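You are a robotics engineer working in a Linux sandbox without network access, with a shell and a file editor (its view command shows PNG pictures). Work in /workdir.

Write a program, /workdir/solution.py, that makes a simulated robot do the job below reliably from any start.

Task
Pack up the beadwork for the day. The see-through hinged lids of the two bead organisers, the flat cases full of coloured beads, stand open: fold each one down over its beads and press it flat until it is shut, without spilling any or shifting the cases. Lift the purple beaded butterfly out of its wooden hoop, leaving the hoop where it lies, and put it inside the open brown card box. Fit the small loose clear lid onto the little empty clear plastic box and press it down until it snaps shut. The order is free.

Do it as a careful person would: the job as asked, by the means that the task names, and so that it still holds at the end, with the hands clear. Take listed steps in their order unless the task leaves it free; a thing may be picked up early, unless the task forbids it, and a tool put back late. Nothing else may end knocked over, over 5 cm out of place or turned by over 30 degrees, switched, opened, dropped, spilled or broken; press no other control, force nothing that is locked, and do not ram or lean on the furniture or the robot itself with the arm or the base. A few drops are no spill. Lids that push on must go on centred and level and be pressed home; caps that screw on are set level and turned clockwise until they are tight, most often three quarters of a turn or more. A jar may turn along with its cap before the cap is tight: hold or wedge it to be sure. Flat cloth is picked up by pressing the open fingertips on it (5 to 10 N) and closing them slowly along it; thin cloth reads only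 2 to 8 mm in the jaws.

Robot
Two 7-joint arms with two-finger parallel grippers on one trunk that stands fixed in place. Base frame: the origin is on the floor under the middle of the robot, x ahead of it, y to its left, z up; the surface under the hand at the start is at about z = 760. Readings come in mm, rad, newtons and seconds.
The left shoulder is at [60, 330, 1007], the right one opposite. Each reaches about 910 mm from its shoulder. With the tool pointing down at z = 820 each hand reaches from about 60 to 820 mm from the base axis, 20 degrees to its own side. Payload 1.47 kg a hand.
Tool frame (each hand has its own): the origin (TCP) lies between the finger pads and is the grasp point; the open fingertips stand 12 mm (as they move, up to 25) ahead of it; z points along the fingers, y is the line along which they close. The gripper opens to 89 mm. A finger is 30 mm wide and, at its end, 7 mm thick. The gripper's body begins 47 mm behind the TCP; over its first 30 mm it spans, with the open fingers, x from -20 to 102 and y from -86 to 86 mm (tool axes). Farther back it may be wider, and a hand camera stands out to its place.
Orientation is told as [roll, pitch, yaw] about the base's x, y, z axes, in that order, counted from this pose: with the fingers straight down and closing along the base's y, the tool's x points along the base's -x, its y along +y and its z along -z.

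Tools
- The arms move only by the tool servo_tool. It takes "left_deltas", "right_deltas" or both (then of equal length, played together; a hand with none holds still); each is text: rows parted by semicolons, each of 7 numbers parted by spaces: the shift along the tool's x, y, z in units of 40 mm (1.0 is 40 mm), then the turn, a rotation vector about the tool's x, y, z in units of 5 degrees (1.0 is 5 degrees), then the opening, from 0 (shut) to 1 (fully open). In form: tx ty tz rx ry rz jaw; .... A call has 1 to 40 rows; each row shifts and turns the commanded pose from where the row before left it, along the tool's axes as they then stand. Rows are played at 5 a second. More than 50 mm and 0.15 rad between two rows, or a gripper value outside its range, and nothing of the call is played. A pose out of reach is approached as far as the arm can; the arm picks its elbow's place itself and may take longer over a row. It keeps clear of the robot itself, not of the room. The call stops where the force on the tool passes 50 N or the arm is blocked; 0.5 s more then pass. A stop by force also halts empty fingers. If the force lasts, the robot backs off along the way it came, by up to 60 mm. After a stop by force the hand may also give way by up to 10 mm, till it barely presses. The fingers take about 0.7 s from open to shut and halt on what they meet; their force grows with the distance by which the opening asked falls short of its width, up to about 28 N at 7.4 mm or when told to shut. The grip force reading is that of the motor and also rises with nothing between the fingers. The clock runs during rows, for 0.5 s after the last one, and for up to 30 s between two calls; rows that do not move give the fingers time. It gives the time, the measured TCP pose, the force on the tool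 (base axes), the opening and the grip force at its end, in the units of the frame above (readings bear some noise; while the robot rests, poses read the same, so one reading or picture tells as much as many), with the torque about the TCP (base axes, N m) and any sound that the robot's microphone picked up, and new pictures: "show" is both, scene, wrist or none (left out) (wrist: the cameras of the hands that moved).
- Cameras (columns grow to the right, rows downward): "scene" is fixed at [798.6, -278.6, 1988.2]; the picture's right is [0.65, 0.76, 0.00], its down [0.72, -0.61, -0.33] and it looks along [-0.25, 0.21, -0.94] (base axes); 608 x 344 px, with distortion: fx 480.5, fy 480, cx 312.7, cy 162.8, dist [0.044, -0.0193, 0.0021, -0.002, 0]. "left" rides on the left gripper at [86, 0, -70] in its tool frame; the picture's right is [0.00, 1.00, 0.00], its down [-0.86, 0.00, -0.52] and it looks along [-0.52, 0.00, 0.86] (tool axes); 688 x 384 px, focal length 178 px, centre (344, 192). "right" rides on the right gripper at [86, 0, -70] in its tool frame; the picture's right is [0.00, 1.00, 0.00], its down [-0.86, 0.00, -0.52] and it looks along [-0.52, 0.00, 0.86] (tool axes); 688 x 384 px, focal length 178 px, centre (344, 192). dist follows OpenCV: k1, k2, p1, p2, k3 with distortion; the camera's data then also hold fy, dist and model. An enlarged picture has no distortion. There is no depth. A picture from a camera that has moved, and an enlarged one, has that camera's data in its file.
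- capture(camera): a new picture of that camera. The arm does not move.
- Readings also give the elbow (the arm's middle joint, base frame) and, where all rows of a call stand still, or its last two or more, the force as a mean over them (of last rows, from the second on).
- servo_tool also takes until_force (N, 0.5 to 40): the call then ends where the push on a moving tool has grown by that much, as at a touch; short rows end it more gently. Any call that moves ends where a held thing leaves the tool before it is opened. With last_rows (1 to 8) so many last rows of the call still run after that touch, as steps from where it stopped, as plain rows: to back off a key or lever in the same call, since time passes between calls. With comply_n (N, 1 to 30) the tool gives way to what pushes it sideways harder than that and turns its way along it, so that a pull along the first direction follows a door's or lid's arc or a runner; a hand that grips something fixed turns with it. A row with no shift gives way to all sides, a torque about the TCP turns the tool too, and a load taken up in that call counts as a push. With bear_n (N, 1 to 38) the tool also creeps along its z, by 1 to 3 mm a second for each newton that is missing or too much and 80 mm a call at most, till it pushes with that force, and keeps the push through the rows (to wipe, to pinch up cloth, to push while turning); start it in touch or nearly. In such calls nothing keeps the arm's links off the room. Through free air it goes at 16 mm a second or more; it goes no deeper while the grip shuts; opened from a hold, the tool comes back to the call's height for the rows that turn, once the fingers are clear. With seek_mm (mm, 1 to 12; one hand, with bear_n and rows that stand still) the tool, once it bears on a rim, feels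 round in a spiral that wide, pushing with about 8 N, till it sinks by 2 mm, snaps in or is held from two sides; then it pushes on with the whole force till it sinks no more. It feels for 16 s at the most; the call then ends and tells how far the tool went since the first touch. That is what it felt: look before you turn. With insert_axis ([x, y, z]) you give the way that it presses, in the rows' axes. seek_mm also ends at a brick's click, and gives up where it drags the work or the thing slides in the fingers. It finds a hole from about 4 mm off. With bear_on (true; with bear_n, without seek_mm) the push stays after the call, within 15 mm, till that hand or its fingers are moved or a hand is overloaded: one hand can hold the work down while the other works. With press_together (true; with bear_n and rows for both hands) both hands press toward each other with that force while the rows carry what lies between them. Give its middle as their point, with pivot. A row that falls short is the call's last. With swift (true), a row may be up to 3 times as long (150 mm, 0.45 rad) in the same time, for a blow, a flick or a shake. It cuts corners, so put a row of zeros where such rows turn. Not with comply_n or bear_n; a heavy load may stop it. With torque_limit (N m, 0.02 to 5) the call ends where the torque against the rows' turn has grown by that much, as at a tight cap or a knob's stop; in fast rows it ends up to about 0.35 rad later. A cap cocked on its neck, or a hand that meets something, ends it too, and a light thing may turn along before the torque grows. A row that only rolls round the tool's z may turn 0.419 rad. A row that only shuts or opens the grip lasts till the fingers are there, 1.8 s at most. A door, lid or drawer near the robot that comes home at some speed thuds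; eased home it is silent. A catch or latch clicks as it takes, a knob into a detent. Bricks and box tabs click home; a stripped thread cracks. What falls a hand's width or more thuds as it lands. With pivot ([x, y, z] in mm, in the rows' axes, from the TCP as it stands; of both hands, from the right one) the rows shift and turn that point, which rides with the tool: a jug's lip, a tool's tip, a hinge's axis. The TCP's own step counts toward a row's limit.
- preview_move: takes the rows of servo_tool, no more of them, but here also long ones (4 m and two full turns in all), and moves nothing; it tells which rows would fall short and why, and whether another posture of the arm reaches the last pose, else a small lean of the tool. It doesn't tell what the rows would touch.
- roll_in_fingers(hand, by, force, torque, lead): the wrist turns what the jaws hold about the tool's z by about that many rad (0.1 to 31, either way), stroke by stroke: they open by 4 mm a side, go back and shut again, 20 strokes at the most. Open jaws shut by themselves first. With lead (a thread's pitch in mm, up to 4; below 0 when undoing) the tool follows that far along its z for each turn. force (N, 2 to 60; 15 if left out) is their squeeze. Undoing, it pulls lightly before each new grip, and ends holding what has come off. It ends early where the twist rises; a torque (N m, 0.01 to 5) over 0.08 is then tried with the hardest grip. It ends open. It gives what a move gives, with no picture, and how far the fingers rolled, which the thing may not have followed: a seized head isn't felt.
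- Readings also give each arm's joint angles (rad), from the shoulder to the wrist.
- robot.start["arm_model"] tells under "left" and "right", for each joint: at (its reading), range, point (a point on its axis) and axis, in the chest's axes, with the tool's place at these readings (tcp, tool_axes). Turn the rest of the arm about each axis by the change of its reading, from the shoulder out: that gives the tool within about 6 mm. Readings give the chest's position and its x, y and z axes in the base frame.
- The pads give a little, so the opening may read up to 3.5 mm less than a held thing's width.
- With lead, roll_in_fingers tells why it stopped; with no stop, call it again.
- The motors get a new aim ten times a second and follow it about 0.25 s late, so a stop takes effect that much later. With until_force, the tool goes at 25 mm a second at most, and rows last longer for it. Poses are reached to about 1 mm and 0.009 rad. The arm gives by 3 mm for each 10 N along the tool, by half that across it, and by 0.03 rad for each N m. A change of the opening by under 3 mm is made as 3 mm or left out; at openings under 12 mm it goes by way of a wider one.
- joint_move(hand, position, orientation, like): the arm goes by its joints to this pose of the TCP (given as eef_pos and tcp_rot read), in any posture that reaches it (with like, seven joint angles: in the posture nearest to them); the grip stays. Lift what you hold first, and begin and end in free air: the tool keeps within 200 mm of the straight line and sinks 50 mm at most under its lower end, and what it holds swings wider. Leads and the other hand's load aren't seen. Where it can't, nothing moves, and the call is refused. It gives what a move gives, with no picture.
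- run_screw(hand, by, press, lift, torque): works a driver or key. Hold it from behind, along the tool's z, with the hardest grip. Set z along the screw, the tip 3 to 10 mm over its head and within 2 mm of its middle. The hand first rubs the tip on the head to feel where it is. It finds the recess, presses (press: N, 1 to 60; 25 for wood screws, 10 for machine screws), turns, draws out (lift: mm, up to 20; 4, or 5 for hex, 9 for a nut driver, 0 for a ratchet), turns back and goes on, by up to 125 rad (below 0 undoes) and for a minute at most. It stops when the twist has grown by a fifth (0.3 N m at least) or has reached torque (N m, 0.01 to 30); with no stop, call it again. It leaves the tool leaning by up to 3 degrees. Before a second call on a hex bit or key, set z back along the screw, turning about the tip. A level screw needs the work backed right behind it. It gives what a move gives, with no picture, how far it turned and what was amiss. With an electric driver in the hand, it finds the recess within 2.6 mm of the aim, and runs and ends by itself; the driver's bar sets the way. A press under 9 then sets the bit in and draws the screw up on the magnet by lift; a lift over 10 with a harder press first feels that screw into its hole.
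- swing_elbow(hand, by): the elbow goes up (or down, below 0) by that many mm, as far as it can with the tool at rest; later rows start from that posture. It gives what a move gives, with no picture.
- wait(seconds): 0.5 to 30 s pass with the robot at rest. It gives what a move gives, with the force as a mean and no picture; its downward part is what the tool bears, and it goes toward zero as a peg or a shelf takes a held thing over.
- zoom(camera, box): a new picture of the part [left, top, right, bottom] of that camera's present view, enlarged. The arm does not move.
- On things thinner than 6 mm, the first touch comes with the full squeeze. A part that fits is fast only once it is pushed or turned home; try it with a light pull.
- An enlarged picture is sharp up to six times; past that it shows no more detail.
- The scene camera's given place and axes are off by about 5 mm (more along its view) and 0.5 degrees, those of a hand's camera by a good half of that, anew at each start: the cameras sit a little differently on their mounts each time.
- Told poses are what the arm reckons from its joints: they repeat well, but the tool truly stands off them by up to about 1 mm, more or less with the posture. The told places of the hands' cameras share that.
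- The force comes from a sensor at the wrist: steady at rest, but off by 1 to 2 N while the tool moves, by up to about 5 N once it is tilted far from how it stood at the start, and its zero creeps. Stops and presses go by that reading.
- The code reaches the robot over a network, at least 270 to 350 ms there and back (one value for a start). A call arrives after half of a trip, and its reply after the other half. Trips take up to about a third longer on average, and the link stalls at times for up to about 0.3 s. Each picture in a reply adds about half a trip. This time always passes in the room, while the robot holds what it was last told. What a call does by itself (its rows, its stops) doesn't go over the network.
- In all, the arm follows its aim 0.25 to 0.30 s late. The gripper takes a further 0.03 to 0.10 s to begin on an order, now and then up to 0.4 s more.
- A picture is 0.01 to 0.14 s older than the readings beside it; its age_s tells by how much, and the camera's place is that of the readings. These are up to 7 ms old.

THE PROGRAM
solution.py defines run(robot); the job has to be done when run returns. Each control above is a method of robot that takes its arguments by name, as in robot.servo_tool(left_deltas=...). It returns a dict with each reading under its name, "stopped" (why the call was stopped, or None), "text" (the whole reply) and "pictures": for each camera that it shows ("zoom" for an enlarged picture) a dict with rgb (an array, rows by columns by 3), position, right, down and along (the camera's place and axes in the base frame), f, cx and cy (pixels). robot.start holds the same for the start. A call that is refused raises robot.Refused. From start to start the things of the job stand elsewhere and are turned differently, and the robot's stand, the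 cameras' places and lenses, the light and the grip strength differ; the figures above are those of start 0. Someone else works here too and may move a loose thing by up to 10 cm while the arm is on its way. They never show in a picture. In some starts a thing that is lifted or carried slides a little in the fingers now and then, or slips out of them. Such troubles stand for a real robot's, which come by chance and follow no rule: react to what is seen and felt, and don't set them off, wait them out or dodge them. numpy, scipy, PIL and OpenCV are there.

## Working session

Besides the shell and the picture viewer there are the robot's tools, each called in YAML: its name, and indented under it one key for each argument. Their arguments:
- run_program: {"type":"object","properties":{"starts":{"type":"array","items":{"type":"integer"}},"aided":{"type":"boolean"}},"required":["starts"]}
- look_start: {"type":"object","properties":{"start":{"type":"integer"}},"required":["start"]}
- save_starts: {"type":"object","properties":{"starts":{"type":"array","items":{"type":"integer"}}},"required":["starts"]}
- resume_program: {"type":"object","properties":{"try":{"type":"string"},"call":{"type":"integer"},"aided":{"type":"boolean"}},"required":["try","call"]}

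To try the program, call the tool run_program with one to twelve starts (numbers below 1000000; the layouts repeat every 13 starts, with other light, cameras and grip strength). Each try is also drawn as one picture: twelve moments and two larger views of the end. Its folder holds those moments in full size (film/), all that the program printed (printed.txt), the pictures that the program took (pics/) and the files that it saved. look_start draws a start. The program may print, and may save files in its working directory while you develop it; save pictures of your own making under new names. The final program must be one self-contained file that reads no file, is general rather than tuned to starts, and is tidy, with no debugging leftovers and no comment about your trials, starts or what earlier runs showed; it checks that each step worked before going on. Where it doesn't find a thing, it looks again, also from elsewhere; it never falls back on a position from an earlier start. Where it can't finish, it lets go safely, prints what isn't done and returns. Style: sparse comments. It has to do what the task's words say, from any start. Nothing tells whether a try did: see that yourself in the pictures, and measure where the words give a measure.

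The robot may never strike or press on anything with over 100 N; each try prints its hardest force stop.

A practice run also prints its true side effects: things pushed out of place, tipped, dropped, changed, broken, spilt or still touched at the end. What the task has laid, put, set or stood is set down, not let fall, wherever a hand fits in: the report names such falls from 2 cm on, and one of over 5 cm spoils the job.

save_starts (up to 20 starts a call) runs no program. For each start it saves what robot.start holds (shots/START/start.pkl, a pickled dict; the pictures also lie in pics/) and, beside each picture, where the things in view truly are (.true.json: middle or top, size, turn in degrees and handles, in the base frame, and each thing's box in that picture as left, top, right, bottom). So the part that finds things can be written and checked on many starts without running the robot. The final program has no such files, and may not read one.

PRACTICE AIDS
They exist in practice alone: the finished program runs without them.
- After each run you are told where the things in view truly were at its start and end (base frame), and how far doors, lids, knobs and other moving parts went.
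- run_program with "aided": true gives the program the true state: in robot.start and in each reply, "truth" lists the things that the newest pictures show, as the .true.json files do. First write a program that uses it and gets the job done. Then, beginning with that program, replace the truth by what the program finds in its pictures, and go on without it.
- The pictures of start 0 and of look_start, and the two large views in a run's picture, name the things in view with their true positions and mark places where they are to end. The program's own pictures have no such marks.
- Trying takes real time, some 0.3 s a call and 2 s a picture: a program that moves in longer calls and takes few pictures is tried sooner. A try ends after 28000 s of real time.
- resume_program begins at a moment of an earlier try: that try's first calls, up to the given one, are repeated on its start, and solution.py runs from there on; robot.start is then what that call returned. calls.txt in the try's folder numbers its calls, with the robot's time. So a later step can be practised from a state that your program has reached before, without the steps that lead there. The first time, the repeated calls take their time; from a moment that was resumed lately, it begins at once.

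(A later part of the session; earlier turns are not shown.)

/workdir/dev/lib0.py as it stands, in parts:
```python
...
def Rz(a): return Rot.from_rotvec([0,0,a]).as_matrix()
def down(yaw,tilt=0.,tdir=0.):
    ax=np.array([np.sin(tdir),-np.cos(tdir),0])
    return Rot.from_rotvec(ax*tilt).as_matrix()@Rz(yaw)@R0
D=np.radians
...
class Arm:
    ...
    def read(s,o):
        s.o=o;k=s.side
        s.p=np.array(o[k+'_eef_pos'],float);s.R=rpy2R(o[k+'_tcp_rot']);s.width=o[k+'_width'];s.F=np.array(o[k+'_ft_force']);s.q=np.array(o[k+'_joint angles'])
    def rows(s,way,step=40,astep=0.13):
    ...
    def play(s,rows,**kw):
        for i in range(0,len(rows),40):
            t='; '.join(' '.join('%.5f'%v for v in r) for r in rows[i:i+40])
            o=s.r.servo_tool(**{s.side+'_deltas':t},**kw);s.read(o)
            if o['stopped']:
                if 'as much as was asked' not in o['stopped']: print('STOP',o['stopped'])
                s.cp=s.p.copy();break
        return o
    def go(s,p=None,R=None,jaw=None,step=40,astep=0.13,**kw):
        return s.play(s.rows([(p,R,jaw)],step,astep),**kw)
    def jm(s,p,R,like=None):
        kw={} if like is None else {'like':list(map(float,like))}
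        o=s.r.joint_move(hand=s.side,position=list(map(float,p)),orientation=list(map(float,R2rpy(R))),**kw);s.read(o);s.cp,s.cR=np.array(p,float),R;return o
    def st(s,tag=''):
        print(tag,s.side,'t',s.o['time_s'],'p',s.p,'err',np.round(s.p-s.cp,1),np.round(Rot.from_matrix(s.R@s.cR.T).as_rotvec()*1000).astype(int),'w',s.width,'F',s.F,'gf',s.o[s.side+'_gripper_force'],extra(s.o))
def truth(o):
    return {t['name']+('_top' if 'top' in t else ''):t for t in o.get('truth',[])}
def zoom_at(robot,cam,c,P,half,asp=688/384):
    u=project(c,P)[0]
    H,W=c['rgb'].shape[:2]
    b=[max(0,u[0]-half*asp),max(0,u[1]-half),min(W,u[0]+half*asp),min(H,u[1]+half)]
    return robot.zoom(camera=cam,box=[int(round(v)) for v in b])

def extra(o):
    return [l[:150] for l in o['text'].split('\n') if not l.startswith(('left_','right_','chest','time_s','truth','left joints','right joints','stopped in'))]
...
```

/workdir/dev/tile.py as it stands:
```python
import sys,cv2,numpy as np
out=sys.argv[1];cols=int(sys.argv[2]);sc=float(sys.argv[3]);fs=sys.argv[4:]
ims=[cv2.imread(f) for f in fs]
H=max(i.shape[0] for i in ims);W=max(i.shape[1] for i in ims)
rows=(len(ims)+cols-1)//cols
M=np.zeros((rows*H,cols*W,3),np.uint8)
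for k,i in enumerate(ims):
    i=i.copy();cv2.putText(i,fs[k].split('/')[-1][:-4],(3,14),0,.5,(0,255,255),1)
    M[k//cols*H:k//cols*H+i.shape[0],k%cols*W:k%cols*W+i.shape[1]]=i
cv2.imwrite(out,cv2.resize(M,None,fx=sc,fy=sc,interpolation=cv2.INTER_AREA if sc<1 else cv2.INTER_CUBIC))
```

resume_program:
  try: "005_start2"
  call: 32
  aided: true

```text
start 2: the program ran to its end; ended at 95 s after 13 calls; force stops 0; side effects: butterfly is still touched; picture: runs/011_start2/film.png
truly, at the start (base frame, mm): cut bead organiser lid middle [659.0, -63.0, 831.0], turned to 91.0 degrees (shut 0.0, open 180.0); seed bead organiser lid middle [626.0, 239.0, 846.0], turned to 91.0 degrees (shut 0.0, open 180.0); beaded felt butterfly middle [778.0, 65.0, 777.0], turned -90.0 degrees; brown gift box top [377.0, 292.0, 761.0], turned -80.0 degrees; small findings box middle [336.0, -181.0, 769.0], turned -19.0 degrees; small findings box lid middle [430.0, -110.0, 763.0], turned -90.0 degrees; brown gift box middle [377.0, 292.0, 777.0], turned -80.0 degrees; tailor's chalk middle [562.0, -244.0, 763.0], turned -55.0 degrees; seed bead organiser middle [679.0, 190.0, 775.0], turned 47.0 degrees; black felt sheet middle [674.0, 102.0, 764.0], turned -90.0 degrees; cut bead organiser middle [698.0, -22.0, 775.0], turned 137.0 degrees
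truly, at the end (base frame, mm): cut bead organiser lid middle [700.0, -22.0, 786.0], turned to -0.0 degrees (shut 0.0, open 180.0); seed bead organiser lid middle [684.0, 188.0, 786.0], turned to -0.0 degrees (shut 0.0, open 180.0); beaded felt butterfly middle [506.0, 213.0, 921.0], turned -171.0 degrees; brown gift box top [377.0, 292.0, 761.0], turned -80.0 degrees; small findings box middle [336.0, -181.0, 769.0], turned -19.0 degrees; brown gift box middle [377.0, 292.0, 777.0], turned -80.0 degrees; seed bead organiser middle [685.0, 188.0, 775.0], turned 49.0 degrees; black felt sheet middle [675.0, 102.0, 764.0], turned -90.0 degrees; grid mat middle [708.0, 100.0, 761.0], turned -90.0 degrees; tailor's chalk middle [562.0, -244.0, 763.0], turned -55.0 degrees; small findings box lid middle [430.0, -110.0, 763.0], turned -90.0 degrees; purple felt offcut middle [769.0, 175.0, 765.0], turned -89.0 degrees; cut bead organiser middle [702.0, -21.0, 775.0], turned 137.0 degrees; embroidery hoop inner ring middle [774.0, 81.0, 769.0], turned -93.0 degrees; embroidery hoop outer ring middle [780.0, 81.0, 769.0], turned -93.0 degrees; blue floss bobbin middle [809.0, 168.0, 767.0], turned -30.0 degrees
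truly, parts that move: cut bead organiser lid turns from 0 (shut) to 180 (open) degrees: 91 at the start, -0 to 91 on the way, -0 at the end; seed bead organiser lid turns from 0 (shut) to 180 (open) degrees: 91 at the start, -0 to 91 on the way, -0 at the end; embroidery hoop thumbscrew turns from 0 (shut) to 1440 (open) degrees: 0 at the start, 0 to 0 on the way, 0 at the end
 left t 74.0 p [789.7  67.6 830.5] err [0. 0. 0.] [0 0 0] w 22.1 F [ 0.6 -0.1 -0.1] gf 0.1 []
 left t 75.8 p [790.7  67.6 819.4] err [ 0.1  0.1 -1.4] [-3  1  3] w 22.1 F [0.6 0.  0. ] gf 0.1 []
 left t 79.3 p [790.4  67.2 807.7] err [0. 0. 0.] [-3  1  4] w 22.1 F [1.  0.  0.2] gf 0.1 []
corner [792.48183281  66.44227482 778.38432156] [('beaded felt butter', [781.0, 64.0, 777.0], -90.0, 2), ('embroidery hoop ou', [780.0, 81.0, 769.0], -93.0, 0)]
 left t 82.4 p [790.3  67.1 807.8] err [-0.1 -0.1  0.1] [-3  1  4] w 8.8 F [ 0.4  0.3 -0.2] gf 23.5 []
[('beaded felt butter', [782.0, 70.0, 777.0], -83.0, 6), ('embroidery hoop ou', [780.0, 81.0, 769.0], -93.0, 0)]
 left t 85.0 p [790.4  67.4 823.5] err [0.1 0.3 0.7] [-5  2  3] w 7.5 F [ 1.1  0.1 -0.5] gf 23.3 []
[('beaded felt butter', [782.0, 71.0, 793.0], -81.0, 7), ('embroidery hoop ou', [780.0, 81.0, 769.0], -93.0, 0)]
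 left t 87.2 p [789.9  68.5 903.7] err [-0.5  1.1  0.2] [-5  2  3] w 7.1 F [ 0.3  0.  -0.1] gf 23.0 []
[('beaded felt butter', [782.0, 73.0, 873.0], -82.0, 6), ('embroidery hoop ou', [780.0, 81.0, 769.0], -93.0, 0)]
 left t 90.9 p [499.5 200.5 949.6] err [-0.5  0.5 -0.4] [-1 -2  3] w 7.1 F [ 1.1  0.1 -0.3] gf 22.6 []
[('beaded felt butter', [487.0, 207.0, 921.0], -84.0, 14), ('embroidery hoop ou', [780.0, 81.0, 769.0], -93.0, 0)]
 left t 94.3 p [500.  200.7 949.7] err [ 0.   0.7 -0.3] [-5 -2  0] w 7.1 F [0.7 0.  0.1] gf 23.7 []
[('beaded felt butter', [506.0, 213.0, 921.0], -171.0, 13), ('embroidery hoop ou', [780.0, 81.0, 769.0], -93.0, 0)]
```

View /workdir/dev/t.png

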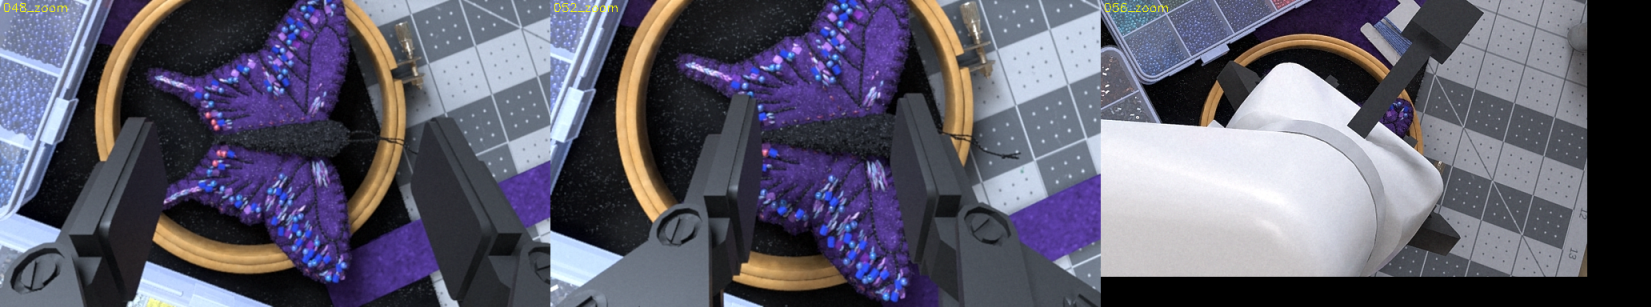

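```bash
cd /workdir; cat > dev/e8.py <<'E'
def sb(o):
    return [(k[-7:],t['centre'],t.get('yaw'),t.get('tilt')) for k,t in truth(o).items() if 'findings' in k]
def run(robot):
    A=Arm(robot,'right')
    R=down(np.pi+np.pi/2)
    A.jm([430,-110,900],R);A.st()
    o=A.go([430,-110,830],R,0.62,show='wrist');A.st()
    zoom_at(robot,'right',o['pictures']['right'],[430,-110,763],48)
    o=A.go([430,-110,790],R,show='wrist');A.st()
    zoom_at(robot,'right',o['pictures']['right'],[430,-110,763],60)
    o=A.go([430,-110,776],R,step=0.7,until_force=1.5);A.st()
    o=A.go(A.p+2.2*Z);A.st()
    o=A.go(None,None,0.38);A.st();print(sb(o))
    o=A.go(A.cp+30*Z,step=8,show='wrist');A.st();print(sb(o))
    zoom_at(robot,'right',o['pictures']['right'],A.p-22*Z,60)
    R=down(np.pi+D(-19))
    o=A.go([336,-181,830],R,show='wrist');A.st();print(sb(o))
    zoom_at(robot,'right',o['pictures']['right'],A.p-30*Z,60)
    o=A.go([336,-181,808],R,show='wrist');A.st();print(sb(o))
    zoom_at(robot,'right',o['pictures']['right'],A.p-22*Z,60)
    for f in [2,6,12,20]:
        o=A.go(A.cp-15*Z,step=0.7,until_force=f);A.st(f);print(sb(o))
    o=A.go(None,None,0.62,show='wrist');A.st();print(sb(o))
    zoom_at(robot,'right',o['pictures']['right'],A.p-22*Z,60)
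    o=A.go(A.cp+30*Z,step=8,show='wrist');A.st();print(sb(o))
    zoom_at(robot,'right',o['pictures']['right'],[336,-181,775],48)
E
cat dev/lib0.py dev/e8.py > solution.py
```

```text
(no output)
```

run_program:
  starts: [2]
  aided: true

```text
start 2: the program ran to its end; ended at 36 s after 22 calls; force stops 0; side effects: none; picture: runs/012_start2/film.png
truly, at the start (base frame, mm): cut bead organiser lid middle [659.0, -63.0, 831.0], turned to 91.0 degrees (shut 0.0, open 180.0); seed bead organiser lid middle [626.0, 239.0, 846.0], turned to 91.0 degrees (shut 0.0, open 180.0); beaded felt butterfly middle [778.0, 65.0, 777.0], turned -90.0 degrees; brown gift box top [377.0, 292.0, 761.0], turned -80.0 degrees; small findings box middle [336.0, -181.0, 769.0], turned -19.0 degrees; small findings box lid middle [430.0, -110.0, 763.0], turned -90.0 degrees; brown gift box middle [377.0, 292.0, 777.0], turned -80.0 degrees; tailor's chalk middle [562.0, -244.0, 763.0], turned -55.0 degrees; seed bead organiser middle [679.0, 190.0, 775.0], turned 47.0 degrees; black felt sheet middle [674.0, 102.0, 764.0], turned -90.0 degrees; cut bead organiser middle [698.0, -22.0, 775.0], turned 137.0 degrees
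truly, at the end (base frame, mm): cut bead organiser lid middle [659.0, -63.0, 831.0], turned to 91.0 degrees (shut 0.0, open 180.0); seed bead organiser lid middle [626.0, 239.0, 846.0], turned to 91.0 degrees (shut 0.0, open 180.0); beaded felt butterfly middle [778.0, 65.0, 777.0], turned -90.0 degrees; brown gift box top [377.0, 292.0, 761.0], turned -80.0 degrees; small findings box middle [338.0, -180.0, 769.0], turned -19.0 degrees; small findings box lid middle [338.0, -180.0, 777.0], turned 161.0 degrees; tailor's chalk middle [562.0, -244.0, 763.0], turned -55.0 degrees; brown gift box middle [377.0, 292.0, 777.0], turned -80.0 degrees; cut bead organiser middle [698.0, -22.0, 775.0], turned 137.0 degrees; brown gift box lid middle [370.0, -580.0, 767.0], turned -90.0 degrees; seed bead organiser middle [679.0, 190.0, 775.0], turned 47.0 degrees; black felt sheet middle [674.0, 102.0, 764.0], turned -90.0 degrees; wool pressing mat middle [710.0, -400.0, 766.0], turned -90.0 degrees; linen square middle [715.0, -404.0, 773.0], its own corners [[609.0, -304.0, 773.0], [611.0, -498.0, 773.0], [808.0, -498.0, 776.0], [806.0, -303.0, 773.0]], 100% lying open
truly, parts that move: cut bead organiser lid turns from 0 (shut) to 180 (open) degrees: 91 at the start, 91 to 91 on the way, 91 at the end; seed bead organiser lid turns from 0 (shut) to 180 (open) degrees: 91 at the start, 91 to 91 on the way, 91 at the end
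110.2  899.8] err [ 0.  -0.2 -0.2] [-2 -2 -3] w 88.7 F [0.  0.5 0.1] gf 0.1 []
 right t 3.9 p [ 429.2 -110.2  829.8] err [-0.8 -0.2 -0.2] [-2 -2 -1] w 54.7 F [0.  0.3 0.1] gf 0.0 []
 right t 5.5 p [ 430.3 -109.3  790.4] err [0.3 0.7 0.4] [-2 -2 -1] w 54.7 F [ 0.1 -0.2 -0.1] gf 0.0 []
 right t 9.6 p [ 429.8 -109.8  782.4] err [0. 0. 0.] [-2 -2 -1] w 54.7 F [-0.1 -0.2  0.3] gf 0.2 []
 right t 10.6 p [ 429.6 -109.6  784.6] err [-0.2  0.2  0. ] [-2 -4 -1] w 54.7 F [0.2 0.4 0.1] gf 0.0 []
 right t 12.1 p [ 429.7 -109.6  784.5] err [-0.1  0.2 -0.1] [-2 -4 -1] w 43.2 F [0.  0.3 0. ] gf 20.7 []
[('ngs box', [336.0, -181.0, 769.0], -19.0, 0), ('box lid', [430.0, -110.0, 763.0], -90.0, 0)]
 right t 13.7 p [ 429.7 -109.8  814.7] err [-0.1  0.   0.1] [-2 -4 -1] w 43.2 F [0.1 0.4 0. ] gf 20.8 []
[('ngs box', [336.0, -181.0, 769.0], -19.0, 0), ('box lid', [430.0, -110.0, 793.0], -90.0, 0)]
 right t 18.1 p [ 335.6 -181.5  829. ] err [-0.4 -0.5 -1. ] [-3 -1 -1] w 43.2 F [-0.2 -0.1  0.1] gf 20.1 []
[('ngs box', [336.0, -181.0, 769.0], -19.0, 0), ('box lid', [336.0, -182.0, 808.0], 161.0, 0)]
 right t 19.8 p [ 335.5 -181.2  807.3] err [-0.5 -0.2 -0.7] [-3 -1  3] w 43.2 F [-0.2  0.  -0.3] gf 20.6 []
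[('ngs box', [336.0, -181.0, 769.0], -19.0, 0), ('box lid', [335.0, -182.0, 786.0], 161.0, 0)]
2 right t 24.0 p [ 336.  -180.9  799.1] err [0. 0. 0.] [-3 -1  3] w 43.2 F [-0.1  0.3  0.7] gf 20.3 []
[('ngs box', [336.0, -181.0, 769.0], -19.0, 0), ('box lid', [336.0, -181.0, 778.0], 161.0, 0)]
6 right t 25.9 p [ 335.9 -180.7  799. ] err [0. 0. 0.] [-3 -1  3] w 43.2 F [0.4 0.2 1.2] gf 20.2 []
[('ngs box', [336.0, -181.0, 769.0], -19.0, 0), ('box lid', [336.0, -181.0, 778.0], 161.0, 0)]
12 right t 28.6 p [ 336.2 -180.4  797.8] err [0. 0. 0.] [-3 -1  3] w 43.2 F [0.  0.  1.3] gf 20.5 ['heard: snap']
[('ngs box', [336.0, -181.0, 769.0], -19.0, 0), ('box lid', [336.0, -181.0, 777.0], 161.0, 0)]
20 right t 32.3 p [ 337.5 -179.9  797.9] err [0. 0. 0.] [ 2 -5  3] w 43.2 F [ 0.3 -0.1  0.9] gf 20.5 []
[('ngs box', [338.0, -180.0, 769.0], -19.0, 0), ('box lid', [338.0, -180.0, 777.0], 161.0, 0)]
 right t 33.5 p [ 335.7 -180.6  797.6] err [-1.8 -0.7 -0.3] [ 1 -3 -4] w 55.8 F [-0.2  0.2 -0.1] gf 0.0 []
[('ngs box', [338.0, -180.0, 769.0], -19.0, 0), ('box lid', [338.0, -180.0, 777.0], 161.0, 0)]
 right t 35.8 p [ 335.6 -180.8  827.3] err [-1.9 -0.9 -0.6] [ 1 -3 -5] w 55.8 F [-0.1  0.3 -0.2] gf 0.1 []
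[('ngs box', [338.0, -180.0, 769.0], -19.0, 0), ('box lid', [338.0, -180.0, 777.0], 161.0, 0)]
```

```bash
cd /workdir; head -12 runs/012*/printed.txt; python3 dev/tile.py dev/t.png 3 0.8 $(ls runs/012_start2/pics/*zoom.png)
```

```text
 right t 2.5 p [ 430.  -110.2  899.8] err [ 0.  -0.2 -0.2] [-2 -2 -3] w 88.7 F [0.  0.5 0.1] gf 0.1 []
 right t 3.9 p [ 429.2 -110.2  829.8] err [-0.8 -0.2 -0.2] [-2 -2 -1] w 54.7 F [0.  0.3 0.1] gf 0.0 []
 right t 5.5 p [ 430.3 -109.3  790.4] err [0.3 0.7 0.4] [-2 -2 -1] w 54.7 F [ 0.1 -0.2 -0.1] gf 0.0 []
 right t 9.6 p [ 429.8 -109.8  782.4] err [0. 0. 0.] [-2 -2 -1] w 54.7 F [-0.1 -0.2  0.3] gf 0.2 []
 right t 10.6 p [ 429.6 -109.6  784.6] err [-0.2  0.2  0. ] [-2 -4 -1] w 54.7 F [0.2 0.4 0.1] gf 0.0 []
 right t 12.1 p [ 429.7 -109.6  784.5] err [-0.1  0.2 -0.1] [-2 -4 -1] w 43.2 F [0.  0.3 0. ] gf 20.7 []
[('ngs box', [336.0, -181.0, 769.0], -19.0, 0), ('box lid', [430.0, -110.0, 763.0], -90.0, 0)]
 right t 13.7 p [ 429.7 -109.8  814.7] err [-0.1  0.   0.1] [-2 -4 -1] w 43.2 F [0.1 0.4 0. ] gf 20.8 []
[('ngs box', [336.0, -181.0, 769.0], -19.0, 0), ('box lid', [430.0, -110.0, 793.0], -90.0, 0)]
 right t 18.1 p [ 335.6 -181.5  829. ] err [-0.4 -0.5 -1. ] [-3 -1 -1] w 43.2 F [-0.2 -0.1  0.1] gf 20.1 []
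[('ngs box', [336.0, -181.0, 769.0], -19.0, 0), ('box lid', [336.0, -182.0, 808.0], 161.0, 0)]
 right t 19.8 p [ 335.5 -181.2  807.3] err [-0.5 -0.2 -0.7] [-3 -1  3] w 43.2 F [-0.2  0.  -0.3] gf 20.6 []
```

View /workdir/dev/t.png

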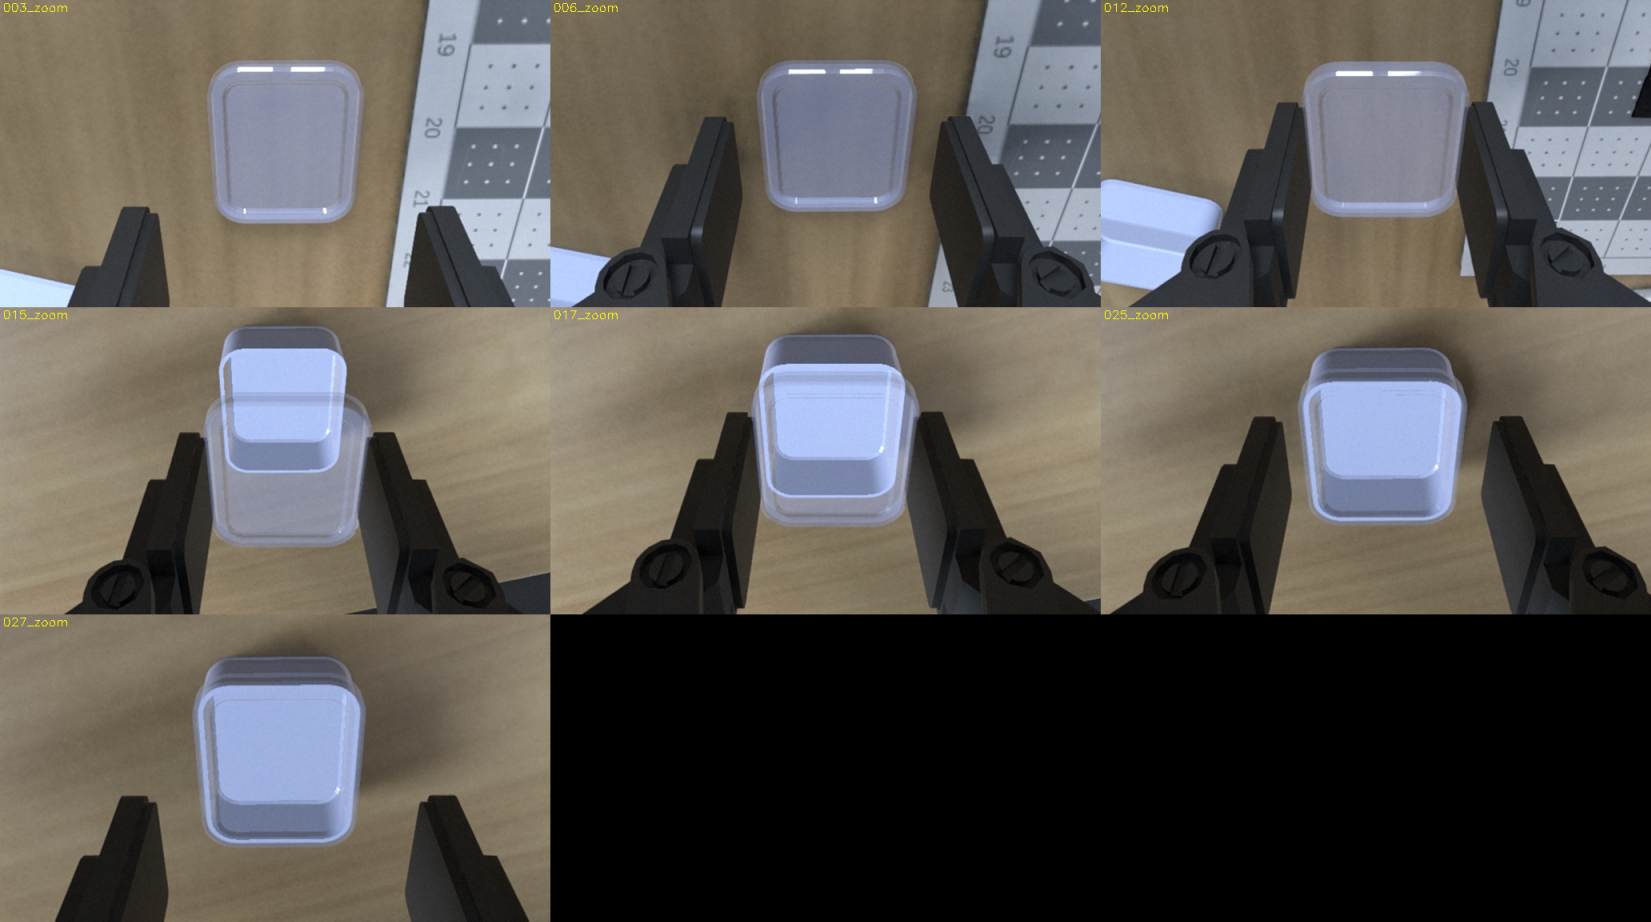

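```bash
cd /workdir; cat runs/012*/calls.txt | tr '\n' ';'; cat > dev/e9.py <<'E'
def sb(o):
    return [(t['centre'],t.get('yaw'),t.get('tilt')) for k,t in truth(o).items() if 'findings' in k]
def run(robot):
    A=Arm(robot,'right');A.jaw=0.38
    o=robot.start
    for dx,dy,dyaw in [(3,0,0),(0,3,0),(2,0,0),(0,2,0),(1.2,0,0),(0,1.2,0),(0,0,5),(0,0,2.5),(0,0,0)]:
        t=truth(o)['small findings box'];a=D(t['yaw']+dyaw)
        R=down(np.pi+a)
        p=np.array([t['centre'][0],t['centre'][1],805])+Rz(a)@[dx,dy,0]
        o=A.go(p,R)
        A.cp=A.p.copy();o=A.go(p,R)
        o=A.go(p-12*Z,step=0.8,until_force=2.5);print((dx,dy,dyaw),np.round(Rz(-a)@(A.p-t['centre']),1),A.p[2],A.F,extra(o),sb(o))
        o=A.go(A.p+6*Z)
E
cat dev/lib0.py dev/e9.py > solution.py
```

```text
1 2.5 s joint_move;2 3.9 s servo_tool;3 4.3 s zoom;4 5.5 s servo_tool;5 6.0 s zoom;6 9.6 s servo_tool;7 10.6 s servo_tool;8 12.1 s servo_tool;9 13.7 s servo_tool;10 14.2 s zoom;11 18.1 s servo_tool;12 18.6 s zoom;13 19.8 s servo_tool;14 20.2 s zoom;15 24.0 s servo_tool;16 25.9 s servo_tool;17 28.6 s servo_tool;18 32.3 s servo_tool;19 33.5 s servo_tool;20 34.0 s zoom;21 35.8 s servo_tool;22 36.2 s zoom;
```

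resume_program:
  try: "012_start2"
  call: 13
  aided: true

```text
start 2: the program ran to its end; ended at 68 s after 36 calls; force stops 0; side effects: findings box/cap is still touched; picture: runs/013_start2/film.png
truly, at the start (base frame, mm): cut bead organiser lid middle [659.0, -63.0, 831.0], turned to 91.0 degrees (shut 0.0, open 180.0); seed bead organiser lid middle [626.0, 239.0, 846.0], turned to 91.0 degrees (shut 0.0, open 180.0); beaded felt butterfly middle [778.0, 65.0, 777.0], turned -90.0 degrees; brown gift box top [377.0, 292.0, 761.0], turned -80.0 degrees; small findings box middle [336.0, -181.0, 769.0], turned -19.0 degrees; small findings box lid middle [430.0, -110.0, 763.0], turned -90.0 degrees; brown gift box middle [377.0, 292.0, 777.0], turned -80.0 degrees; tailor's chalk middle [562.0, -244.0, 763.0], turned -55.0 degrees; seed bead organiser middle [679.0, 190.0, 775.0], turned 47.0 degrees; black felt sheet middle [674.0, 102.0, 764.0], turned -90.0 degrees; cut bead organiser middle [698.0, -22.0, 775.0], turned 137.0 degrees
truly, at the end (base frame, mm): cut bead organiser lid middle [659.0, -63.0, 831.0], turned to 91.0 degrees (shut 0.0, open 180.0); seed bead organiser lid middle [626.0, 239.0, 846.0], turned to 91.0 degrees (shut 0.0, open 180.0); beaded felt butterfly middle [778.0, 65.0, 777.0], turned -90.0 degrees; brown gift box top [377.0, 292.0, 761.0], turned -80.0 degrees; small findings box middle [335.0, -180.0, 769.0], turned -20.0 degrees; small findings box lid middle [335.0, -181.0, 787.0], turned 160.0 degrees; tailor's chalk middle [562.0, -244.0, 763.0], turned -55.0 degrees; brown gift box middle [377.0, 292.0, 777.0], turned -80.0 degrees; cut bead organiser middle [698.0, -22.0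, 775.0], turned 137.0 degrees; brown gift box lid middle [370.0, -580.0, 767.0], turned -90.0 degrees; seed bead organiser middle [679.0, 190.0, 775.0], turned 47.0 degrees; black felt sheet middle [674.0, 102.0, 764.0], turned -90.0 degrees; wool pressing mat middle [710.0, -400.0, 766.0], turned -90.0 degrees; linen square middle [715.0, -404.0, 773.0], its own corners [[609.0, -304.0, 773.0], [611.0, -498.0, 773.0], [808.0, -498.0, 776.0], [806.0, -303.0, 773.0]], 100% lying open
truly, parts that move: cut bead organiser lid turns from 0 (shut) to 180 (open) degrees: 91 at the start, 91 to 91 on the way, 91 at the end; seed bead organiser lid turns from 0 (shut) to 180 (open) degrees: 91 at the start, 91 to 91 on the way, 91 at the end
(3, 0, 0) [ 3.8  0.6 32.7] 801.7 [ 0.  -0.1  1. ] [] [([336.0, -181.0, 769.0], -19.0, 1), ([340.0, -182.0, 780.0], 160.0, 0)]
(0, 3, 0) [ 0.4  2.9 33.2] 802.2 [-0.2  0.1  1. ] [] [([336.0, -181.0, 769.0], -19.0, 0), ([336.0, -179.0, 781.0], 160.0, 0)]
(2, 0, 0) [ 2.1  0.5 32.8] 801.8 [0.  0.3 1. ] [] [([335.0, -181.0, 769.0], -19.0, 1), ([338.0, -182.0, 780.0], 160.0, 0)]
(0, 2, 0) [ 0.8  2.5 33. ] 802.0 [-0.1 -0.1  0.9] [] [([335.0, -181.0, 769.0], -19.0, 0), ([336.0, -179.0, 781.0], 160.0, 0)]
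(1.2, 0, 0) [ 0.8  0.4 32.8] 801.8 [0.1 0.1 0.7] [] [([335.0, -181.0, 769.0], -19.0, 1), ([336.0, -181.0, 780.0], 160.0, 0)]
(0, 1.2, 0) [ 0.6  1.5 32.8] 801.8 [-0.1 -0.1  0.7] [] [([335.0, -181.0, 769.0], -19.0, 1), ([336.0, -180.0, 781.0], 160.0, 0)]
(0, 0, 5) [ 0.7 -0.2 32.9] 801.9 [ 0.  -0.1  0.5] [] [([335.0, -181.0, 769.0], -19.0, 0), ([336.0, -181.0, 781.0], 166.0, 0)]
(0, 0, 2.5) [-0.1 -0.4 32.7] 801.7 [-0.1  0.   0.5] [] [([335.0, -181.0, 769.0], -19.0, 0), ([335.0, -182.0, 781.0], 163.0, 0)]
(0, 0, 0) [ 0.2  1.  32.5] 801.5 [ 0.  -0.1 -0.4] [] [([335.0, -180.0, 769.0], -20.0, 0), ([336.0, -180.0, 780.0], 160.0, 0)]
```

```bash
cd /workdir; cat > dev/e9.py <<'E'
def sb(o):
    return [(t['centre'],t.get('yaw'),t.get('tilt')) for k,t in truth(o).items() if 'findings' in k]
def run(robot):
    A=Arm(robot,'right');A.jaw=0.38
    o=robot.start
    dx,dy,dyaw=OFF
    t=truth(o)['small findings box'];a=D(t['yaw']+dyaw)
    R=down(np.pi+a)
    p=np.array([t['centre'][0],t['centre'][1],805])+Rz(a)@[dx,dy,0]
    o=A.go(p,R)
    A.cp=A.p.copy();o=A.go(p,R)
    o=A.go(p-12*Z,step=0.8,until_force=2.5);print((dx,dy,dyaw),np.round(Rz(-a)@(A.p-t['centre']),1),A.p[2],A.F,extra(o),sb(o))
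    if MODE=='seek':
        o=A.play([[0]*6+[.38]]*3,bear_n=14,seek_mm=3);A.st();print(o['text'].split('\n')[-1][:0],[l for l in o['text'].split('\n') if 'seek' in l or 'felt' in l][:1] and '',sb(o))
        print({k:v for k,v in o.items() if not k.startswith(('left','right','chest','truth','text','pict'))})
    else:
        for f in [8,15,25]:
            o=A.go(A.p-12*Z,step=0.8,until_force=f);A.st(f);print(sb(o))
E
(cat dev/lib0.py; echo "OFF=(1.2,1.2,1.5);MODE='seek'"; cat dev/e9.py) > solution.py
```

```text
(no output)
```

resume_program:
  try: "012_start2"
  call: 13
  aided: true

```text
start 2: the program ran to its end; ended at 43 s after 4 calls; force stops 0; side effects: findings box/cap is still touched; picture: runs/014_start2/film.png
truly, at the start (base frame, mm): cut bead organiser lid middle [659.0, -63.0, 831.0], turned to 91.0 degrees (shut 0.0, open 180.0); seed bead organiser lid middle [626.0, 239.0, 846.0], turned to 91.0 degrees (shut 0.0, open 180.0); beaded felt butterfly middle [778.0, 65.0, 777.0], turned -90.0 degrees; brown gift box top [377.0, 292.0, 761.0], turned -80.0 degrees; small findings box middle [336.0, -181.0, 769.0], turned -19.0 degrees; small findings box lid middle [430.0, -110.0, 763.0], turned -90.0 degrees; brown gift box middle [377.0, 292.0, 777.0], turned -80.0 degrees; tailor's chalk middle [562.0, -244.0, 763.0], turned -55.0 degrees; seed bead organiser middle [679.0, 190.0, 775.0], turned 47.0 degrees; black felt sheet middle [674.0, 102.0, 764.0], turned -90.0 degrees; cut bead organiser middle [698.0, -22.0, 775.0], turned 137.0 degrees
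truly, at the end (base frame, mm): cut bead organiser lid middle [659.0, -63.0, 831.0], turned to 91.0 degrees (shut 0.0, open 180.0); seed bead organiser lid middle [626.0, 239.0, 846.0], turned to 91.0 degrees (shut 0.0, open 180.0); beaded felt butterfly middle [778.0, 65.0, 777.0], turned -90.0 degrees; brown gift box top [377.0, 292.0, 761.0], turned -80.0 degrees; small findings box middle [339.0, -182.0, 769.0], turned -17.0 degrees; small findings box lid middle [339.0, -182.0, 777.0], turned 163.0 degrees; tailor's chalk middle [562.0, -244.0, 763.0], turned -55.0 degrees; brown gift box middle [377.0, 292.0, 777.0], turned -80.0 degrees; cut bead organiser middle [698.0, -22.0, 775.0], turned 137.0 degrees; brown gift box lid middle [370.0, -580.0, 767.0], turned -90.0 degrees; seed bead organiser middle [679.0, 190.0, 775.0], turned 47.0 degrees; black felt sheet middle [674.0, 102.0, 764.0], turned -90.0 degrees; wool pressing mat middle [710.0, -400.0, 766.0], turned -90.0 degrees; linen square middle [715.0, -404.0, 773.0], its own corners [[609.0, -304.0, 773.0], [611.0, -498.0, 773.0], [808.0, -498.0, 776.0], [806.0, -303.0, 773.0]], 100% lying open
truly, parts that move: cut bead organiser lid turns from 0 (shut) to 180 (open) degrees: 91 at the start, 91 to 91 on the way, 91 at the end; seed bead organiser lid turns from 0 (shut) to 180 (open) degrees: 91 at the start, 91 to 91 on the way, 91 at the end
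(1.2, 1.2, 1.5) [ 1.1  0.9 32.8] 801.8 [0.  0.1 1.1] [] [([336.0, -181.0, 769.0], -19.0, 0), ([337.0, -181.0, 781.0], 162.0, 0)]
STOP stopped in row 3 (right hand): it sank and bears again, or is held from two sides; the commanded pose is now the measured one
 right t 42.6 p [ 338.7 -182.2  797.7] err [0. 0. 0.] [4 1 6] w 43.2 F [-0.4 -0.1  1.7] gf 20.7 ['the right tool went since the first touch: [0.6, -2.1, -3.5]', 'heard: snap']
 [] [([339.0, -182.0, 769.0], -17.0, 0), ([339.0, -182.0, 777.0], 163.0, 0)]
{'stopped': 'stopped in row 3 (right hand): it sank and bears again, or is held from two sides; the commanded pose is now the measured one', 'time_s': 42.6, 'the right tool went since the first touch': [0.6, -2.1, -3.5], 'heard': 'snap', 'stopped in row 3 (right hand)': 'it sank and bears again, or is held from two sides; the commanded pose is now the measured one'}
```

```bash
cd /workdir; (cat dev/lib0.py; echo "OFF=(0.7,1,0);MODE='push'"; cat dev/e9.py) > solution.py
```

```text
(no output)
```

resume_program:
  try: "012_start2"
  call: 13
  aided: true

```text
start 2: the program ran to its end; ended at 33 s after 6 calls; force stops 0; side effects: findings box is still touched; findings box/cap is still touched; picture: runs/015_start2/film.png
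truly, at the start (base frame, mm): cut bead organiser lid middle [659.0, -63.0, 831.0], turned to 91.0 degrees (shut 0.0, open 180.0); seed bead organiser lid middle [626.0, 239.0, 846.0], turned to 91.0 degrees (shut 0.0, open 180.0); beaded felt butterfly middle [778.0, 65.0, 777.0], turned -90.0 degrees; brown gift box top [377.0, 292.0, 761.0], turned -80.0 degrees; small findings box middle [336.0, -181.0, 769.0], turned -19.0 degrees; small findings box lid middle [430.0, -110.0, 763.0], turned -90.0 degrees; brown gift box middle [377.0, 292.0, 777.0], turned -80.0 degrees; tailor's chalk middle [562.0, -244.0, 763.0], turned -55.0 degrees; seed bead organiser middle [679.0, 190.0, 775.0], turned 47.0 degrees; black felt sheet middle [674.0, 102.0, 764.0], turned -90.0 degrees; cut bead organiser middle [698.0, -22.0, 775.0], turned 137.0 degrees
truly, at the end (base frame, mm): cut bead organiser lid middle [659.0, -63.0, 831.0], turned to 91.0 degrees (shut 0.0, open 180.0); seed bead organiser lid middle [626.0, 239.0, 846.0], turned to 91.0 degrees (shut 0.0, open 180.0); beaded felt butterfly middle [778.0, 65.0, 777.0], turned -90.0 degrees; brown gift box top [377.0, 292.0, 761.0], turned -80.0 degrees; small findings box middle [336.0, -181.0, 769.0], turned -19.0 degrees; small findings box lid middle [339.0, -179.0, 781.0], turned 161.0 degrees; tailor's chalk middle [562.0, -244.0, 763.0], turned -55.0 degrees; brown gift box middle [377.0, 292.0, 777.0], turned -80.0 degrees; cut bead organiser middle [698.0, -22.0, 775.0], turned 137.0 degrees; brown gift box lid middle [370.0, -580.0, 767.0], turned -90.0 degrees; seed bead organiser middle [679.0, 190.0, 775.0], turned 47.0 degrees; black felt sheet middle [674.0, 102.0, 764.0], turned -90.0 degrees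; wool pressing mat middle [710.0, -400.0, 766.0], turned -90.0 degrees; linen square middle [715.0, -404.0, 773.0], its own corners [[609.0, -304.0, 773.0], [611.0, -498.0, 773.0], [808.0, -498.0, 776.0], [806.0, -303.0, 773.0]], 100% lying open
truly, parts that move: cut bead organiser lid turns from 0 (shut) to 180 (open) degrees: 91 at the start, 91 to 91 on the way, 91 at the end; seed bead organiser lid turns from 0 (shut) to 180 (open) degrees: 91 at the start, 91 to 91 on the way, 91 at the end
(0.7, 1, 0) [ 0.8  2.1 32.8] 801.8 [-0.1  0.4  0.9] [] [([336.0, -181.0, 769.0], -19.0, 0), ([338.0, -180.0, 781.0], 160.0, 0)]
8 right t 26.4 p [ 337.6 -179.4  801.7] err [0. 0. 0.] [-3 -1 -5] w 43.2 F [-0.2  0.4  1.9] gf 20.1 []
[([336.0, -181.0, 769.0], -19.0, 0), ([338.0, -180.0, 780.0], 160.0, 0)]
15 right t 28.8 p [ 337.5 -179.4  801.7] err [0. 0. 0.] [-3 -1 -5] w 43.2 F [0.3 0.2 1.3] gf 20.1 []
[([336.0, -181.0, 769.0], -19.0, 0), ([338.0, -180.0, 781.0], 161.0, 0)]
25 right t 32.6 p [ 338.5 -178.9  801.7] err [0. 0. 0.] [-3 -1 -5] w 43.2 F [-0.3 -0.5  3.1] gf 20.2 []
[([336.0, -181.0, 769.0], -19.0, 0), ([339.0, -179.0, 781.0], 161.0, 0)]
```

```bash
cd /workdir; cat > dev/e10.py <<'E'
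def sb(o):
    return [(t['centre'],t.get('yaw'),t.get('tilt')) for k,t in truth(o).items() if 'findings' in k]
def run(robot):
    A=Arm(robot,'right');A.jaw=0.38
    o=robot.start
    A.go([336,-181,812],down(np.pi+D(-19)));A.cp=A.p.copy()
    for k,(dx,dy,dyaw) in enumerate([(0,0,0),(1,1,0),(-1,-1,0),(1,-1,1.5),(-1,1,-1.5),(0,0,3),(0,0,-3)]):
        t=truth(o)['small findings box'];a=D(t['yaw']+dyaw)
        R=down(np.pi+a);B=Rz(a)
        c=np.array([t['centre'][0],t['centre'][1],777.4])+B@[dx,dy,0]
        sg=1 if k%2==0 else -1
        Tl=Rot.from_rotvec(B@np.array([-0.066,0.052,0])*sg).as_matrix()
        lid=np.array([0,0,24.4])
        def pose(off,z,T,piv=np.zeros(3)):
            Rr=T@R
            return c+B@np.array([off*sg,off*sg,0])+z*Z-Rr@lid,Rr
        o=A.go(*pose(2.3,5,Tl))
        p,Rr=pose(2.3,-3,Tl)
        o=A.go(p,Rr,step=0.6,until_force=1.5);z=(A.p+Rr@lid)[2]-777.4
        o=A.play(A.rows([pose(2.3,z+0.4,Tl),pose(-1.8,z+0.4,Tl)],step=1.2));s1=sb(o)
        o=A.play(A.rows([pose(-1.8,z-0.4,Rot.from_rotvec(B@np.array([-0.033,0.026,0])*sg).as_matrix()),pose(-1.6,z-1.3,np.eye(3))],step=0.4,astep=0.02));f=A.F.copy()
        o=A.go(A.cp-5*Z,step=0.6,until_force=2.5);print((dx,dy,dyaw),'z %.1f'%z,s1,f,A.p[2],extra(o),sb(o))
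        o=A.go(A.p+9*Z,step=3)
E
(cat dev/lib0.py;cat dev/e10.py) > solution.py
```

```text
(no output)
```

resume_program:
  try: "012_start2"
  call: 13
  aided: true

```text
start 2: the program ran to its end; ended at 101 s after 43 calls; force stops 0; side effects: findings box/cap is still touched; picture: runs/016_start2/film.png
truly, at the start (base frame, mm): cut bead organiser lid middle [659.0, -63.0, 831.0], turned to 91.0 degrees (shut 0.0, open 180.0); seed bead organiser lid middle [626.0, 239.0, 846.0], turned to 91.0 degrees (shut 0.0, open 180.0); beaded felt butterfly middle [778.0, 65.0, 777.0], turned -90.0 degrees; brown gift box top [377.0, 292.0, 761.0], turned -80.0 degrees; small findings box middle [336.0, -181.0, 769.0], turned -19.0 degrees; small findings box lid middle [430.0, -110.0, 763.0], turned -90.0 degrees; brown gift box middle [377.0, 292.0, 777.0], turned -80.0 degrees; tailor's chalk middle [562.0, -244.0, 763.0], turned -55.0 degrees; seed bead organiser middle [679.0, 190.0, 775.0], turned 47.0 degrees; black felt sheet middle [674.0, 102.0, 764.0], turned -90.0 degrees; cut bead organiser middle [698.0, -22.0, 775.0], turned 137.0 degrees
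truly, at the end (base frame, mm): cut bead organiser lid middle [659.0, -63.0, 831.0], turned to 91.0 degrees (shut 0.0, open 180.0); seed bead organiser lid middle [626.0, 239.0, 846.0], turned to 91.0 degrees (shut 0.0, open 180.0); beaded felt butterfly middle [778.0, 65.0, 777.0], turned -90.0 degrees; brown gift box top [377.0, 292.0, 761.0], turned -80.0 degrees; small findings box middle [333.0, -180.0, 769.0], turned -22.0 degrees; small findings box lid middle [336.0, -179.0, 789.0], turned 156.0 degrees; tailor's chalk middle [562.0, -244.0, 763.0], turned -55.0 degrees; brown gift box middle [377.0, 292.0, 777.0], turned -80.0 degrees; cut bead organiser middle [698.0, -22.0, 775.0], turned 137.0 degrees; brown gift box lid middle [370.0, -580.0, 767.0], turned -90.0 degrees; seed bead organiser middle [679.0, 190.0, 775.0], turned 47.0 degrees; black felt sheet middle [674.0, 102.0, 764.0], turned -90.0 degrees; wool pressing mat middle [710.0, -400.0, 766.0], turned -90.0 degrees; linen square middle [715.0, -404.0, 773.0], its own corners [[609.0, -304.0, 773.0], [611.0, -498.0, 773.0], [808.0, -498.0, 776.0], [806.0, -303.0, 773.0]], 100% lying open
truly, parts that move: cut bead organiser lid turns from 0 (shut) to 180 (open) degrees: 91 at the start, 91 to 91 on the way, 91 at the end; seed bead organiser lid turns from 0 (shut) to 180 (open) degrees: 91 at the start, 91 to 91 on the way, 91 at the end
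(0, 0, 0) z -0.4 [([331.0, -183.0, 769.0], -20.0, 0), ([334.0, -182.0, 780.0], 160.0, 5)] [-0.8 -0.3  4.3] 801.8 [] [([331.0, -182.0, 769.0], -19.0, 0), ([334.0, -182.0, 781.0], 160.0, 0)]
(1, 1, 0) z -0.4 [([336.0, -180.0, 769.0], -20.0, 0), ([334.0, -182.0, 780.0], 160.0, 5)] [ 0.6 -0.1  2.5] 801.8 [] [([335.0, -180.0, 769.0], -20.0, 0), ([334.0, -182.0, 780.0], 160.0, 0)]
(-1, -1, 0) z -0.3 [([332.0, -182.0, 769.0], -20.0, 0), ([332.0, -182.0, 780.0], 160.0, 5)] [ 0.1  0.1 -0.4] 799.2 [] [([332.0, -182.0, 769.0], -20.0, 0), ([332.0, -182.0, 778.0], 160.0, 0)]
(1, -1, 1.5) z -0.4 [([337.0, -180.0, 769.0], -21.0, 0), ([335.0, -183.0, 780.0], 161.0, 5)] [ 0.6 -0.6  4.3] 801.8 [] [([337.0, -179.0, 769.0], -21.0, 0), ([335.0, -182.0, 781.0], 161.0, 0)]
(-1, 1, -1.5) z -0.4 [([333.0, -181.0, 769.0], -21.0, 0), ([335.0, -179.0, 780.0], 157.0, 5)] [-1.2 -0.1  5.1] 801.9 [] [([333.0, -181.0, 769.0], -22.0, 0), ([335.0, -179.0, 781.0], 157.0, 0)]
(0, 0, 3) z -0.2 [([338.0, -179.0, 769.0], -22.0, 0), ([335.0, -181.0, 780.0], 161.0, 5)] [ 0.  -0.7  4.2] 801.8 [] [([338.0, -178.0, 769.0], -21.0, 0), ([336.0, -180.0, 781.0], 161.0, 0)]
(0, 0, -3) z -0.3 [([334.0, -180.0, 769.0], -22.0, 0), ([336.0, -179.0, 780.0], 156.0, 5)] [-0.3  0.   2.8] 802.0 [] [([333.0, -180.0, 769.0], -22.0, 0), ([336.0, -179.0, 781.0], 156.0, 0)]
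```

```bash
cd /workdir; python3 - <<'E'
s=open('dev/e10.py').read()
s=s.replace("o=A.play(A.rows([pose(2.3,z+0.4,Tl),pose(-1.8,z+0.4,Tl)],step=1.2));s1=sb(o)",
"""def rel(): return np.round(B.T@(A.p+A.R@lid-c),1)
        r0=rel();o=A.go(*pose(2.3,z+1.1,Tl));r1=rel();s0=sb(o)[0]
        o=A.go(*pose(-1.8,z+1.1,Tl),step=1.2);s1=[r0,r1,s0,rel(),sb(o)]""")
s=s.replace("pose(-1.8,z-0.4,","pose(-1.8,z+0.0,").replace("[(0,0,0),(1,1,0),(-1,-1,0),(1,-1,1.5),(-1,1,-1.5),(0,0,3),(0,0,-3)]","[(0,0,0),(1,1,0),(-1,-1,0),(1,-1,1.5),(-1,1,-1.5)]")
s=s.replace("s1,f,A.p[2]","s1,f,rel()")
open('dev/e10.py','w').write(s)
E
(cat dev/lib0.py;cat dev/e10.py) > solution.py
```

```text
(no output)
```

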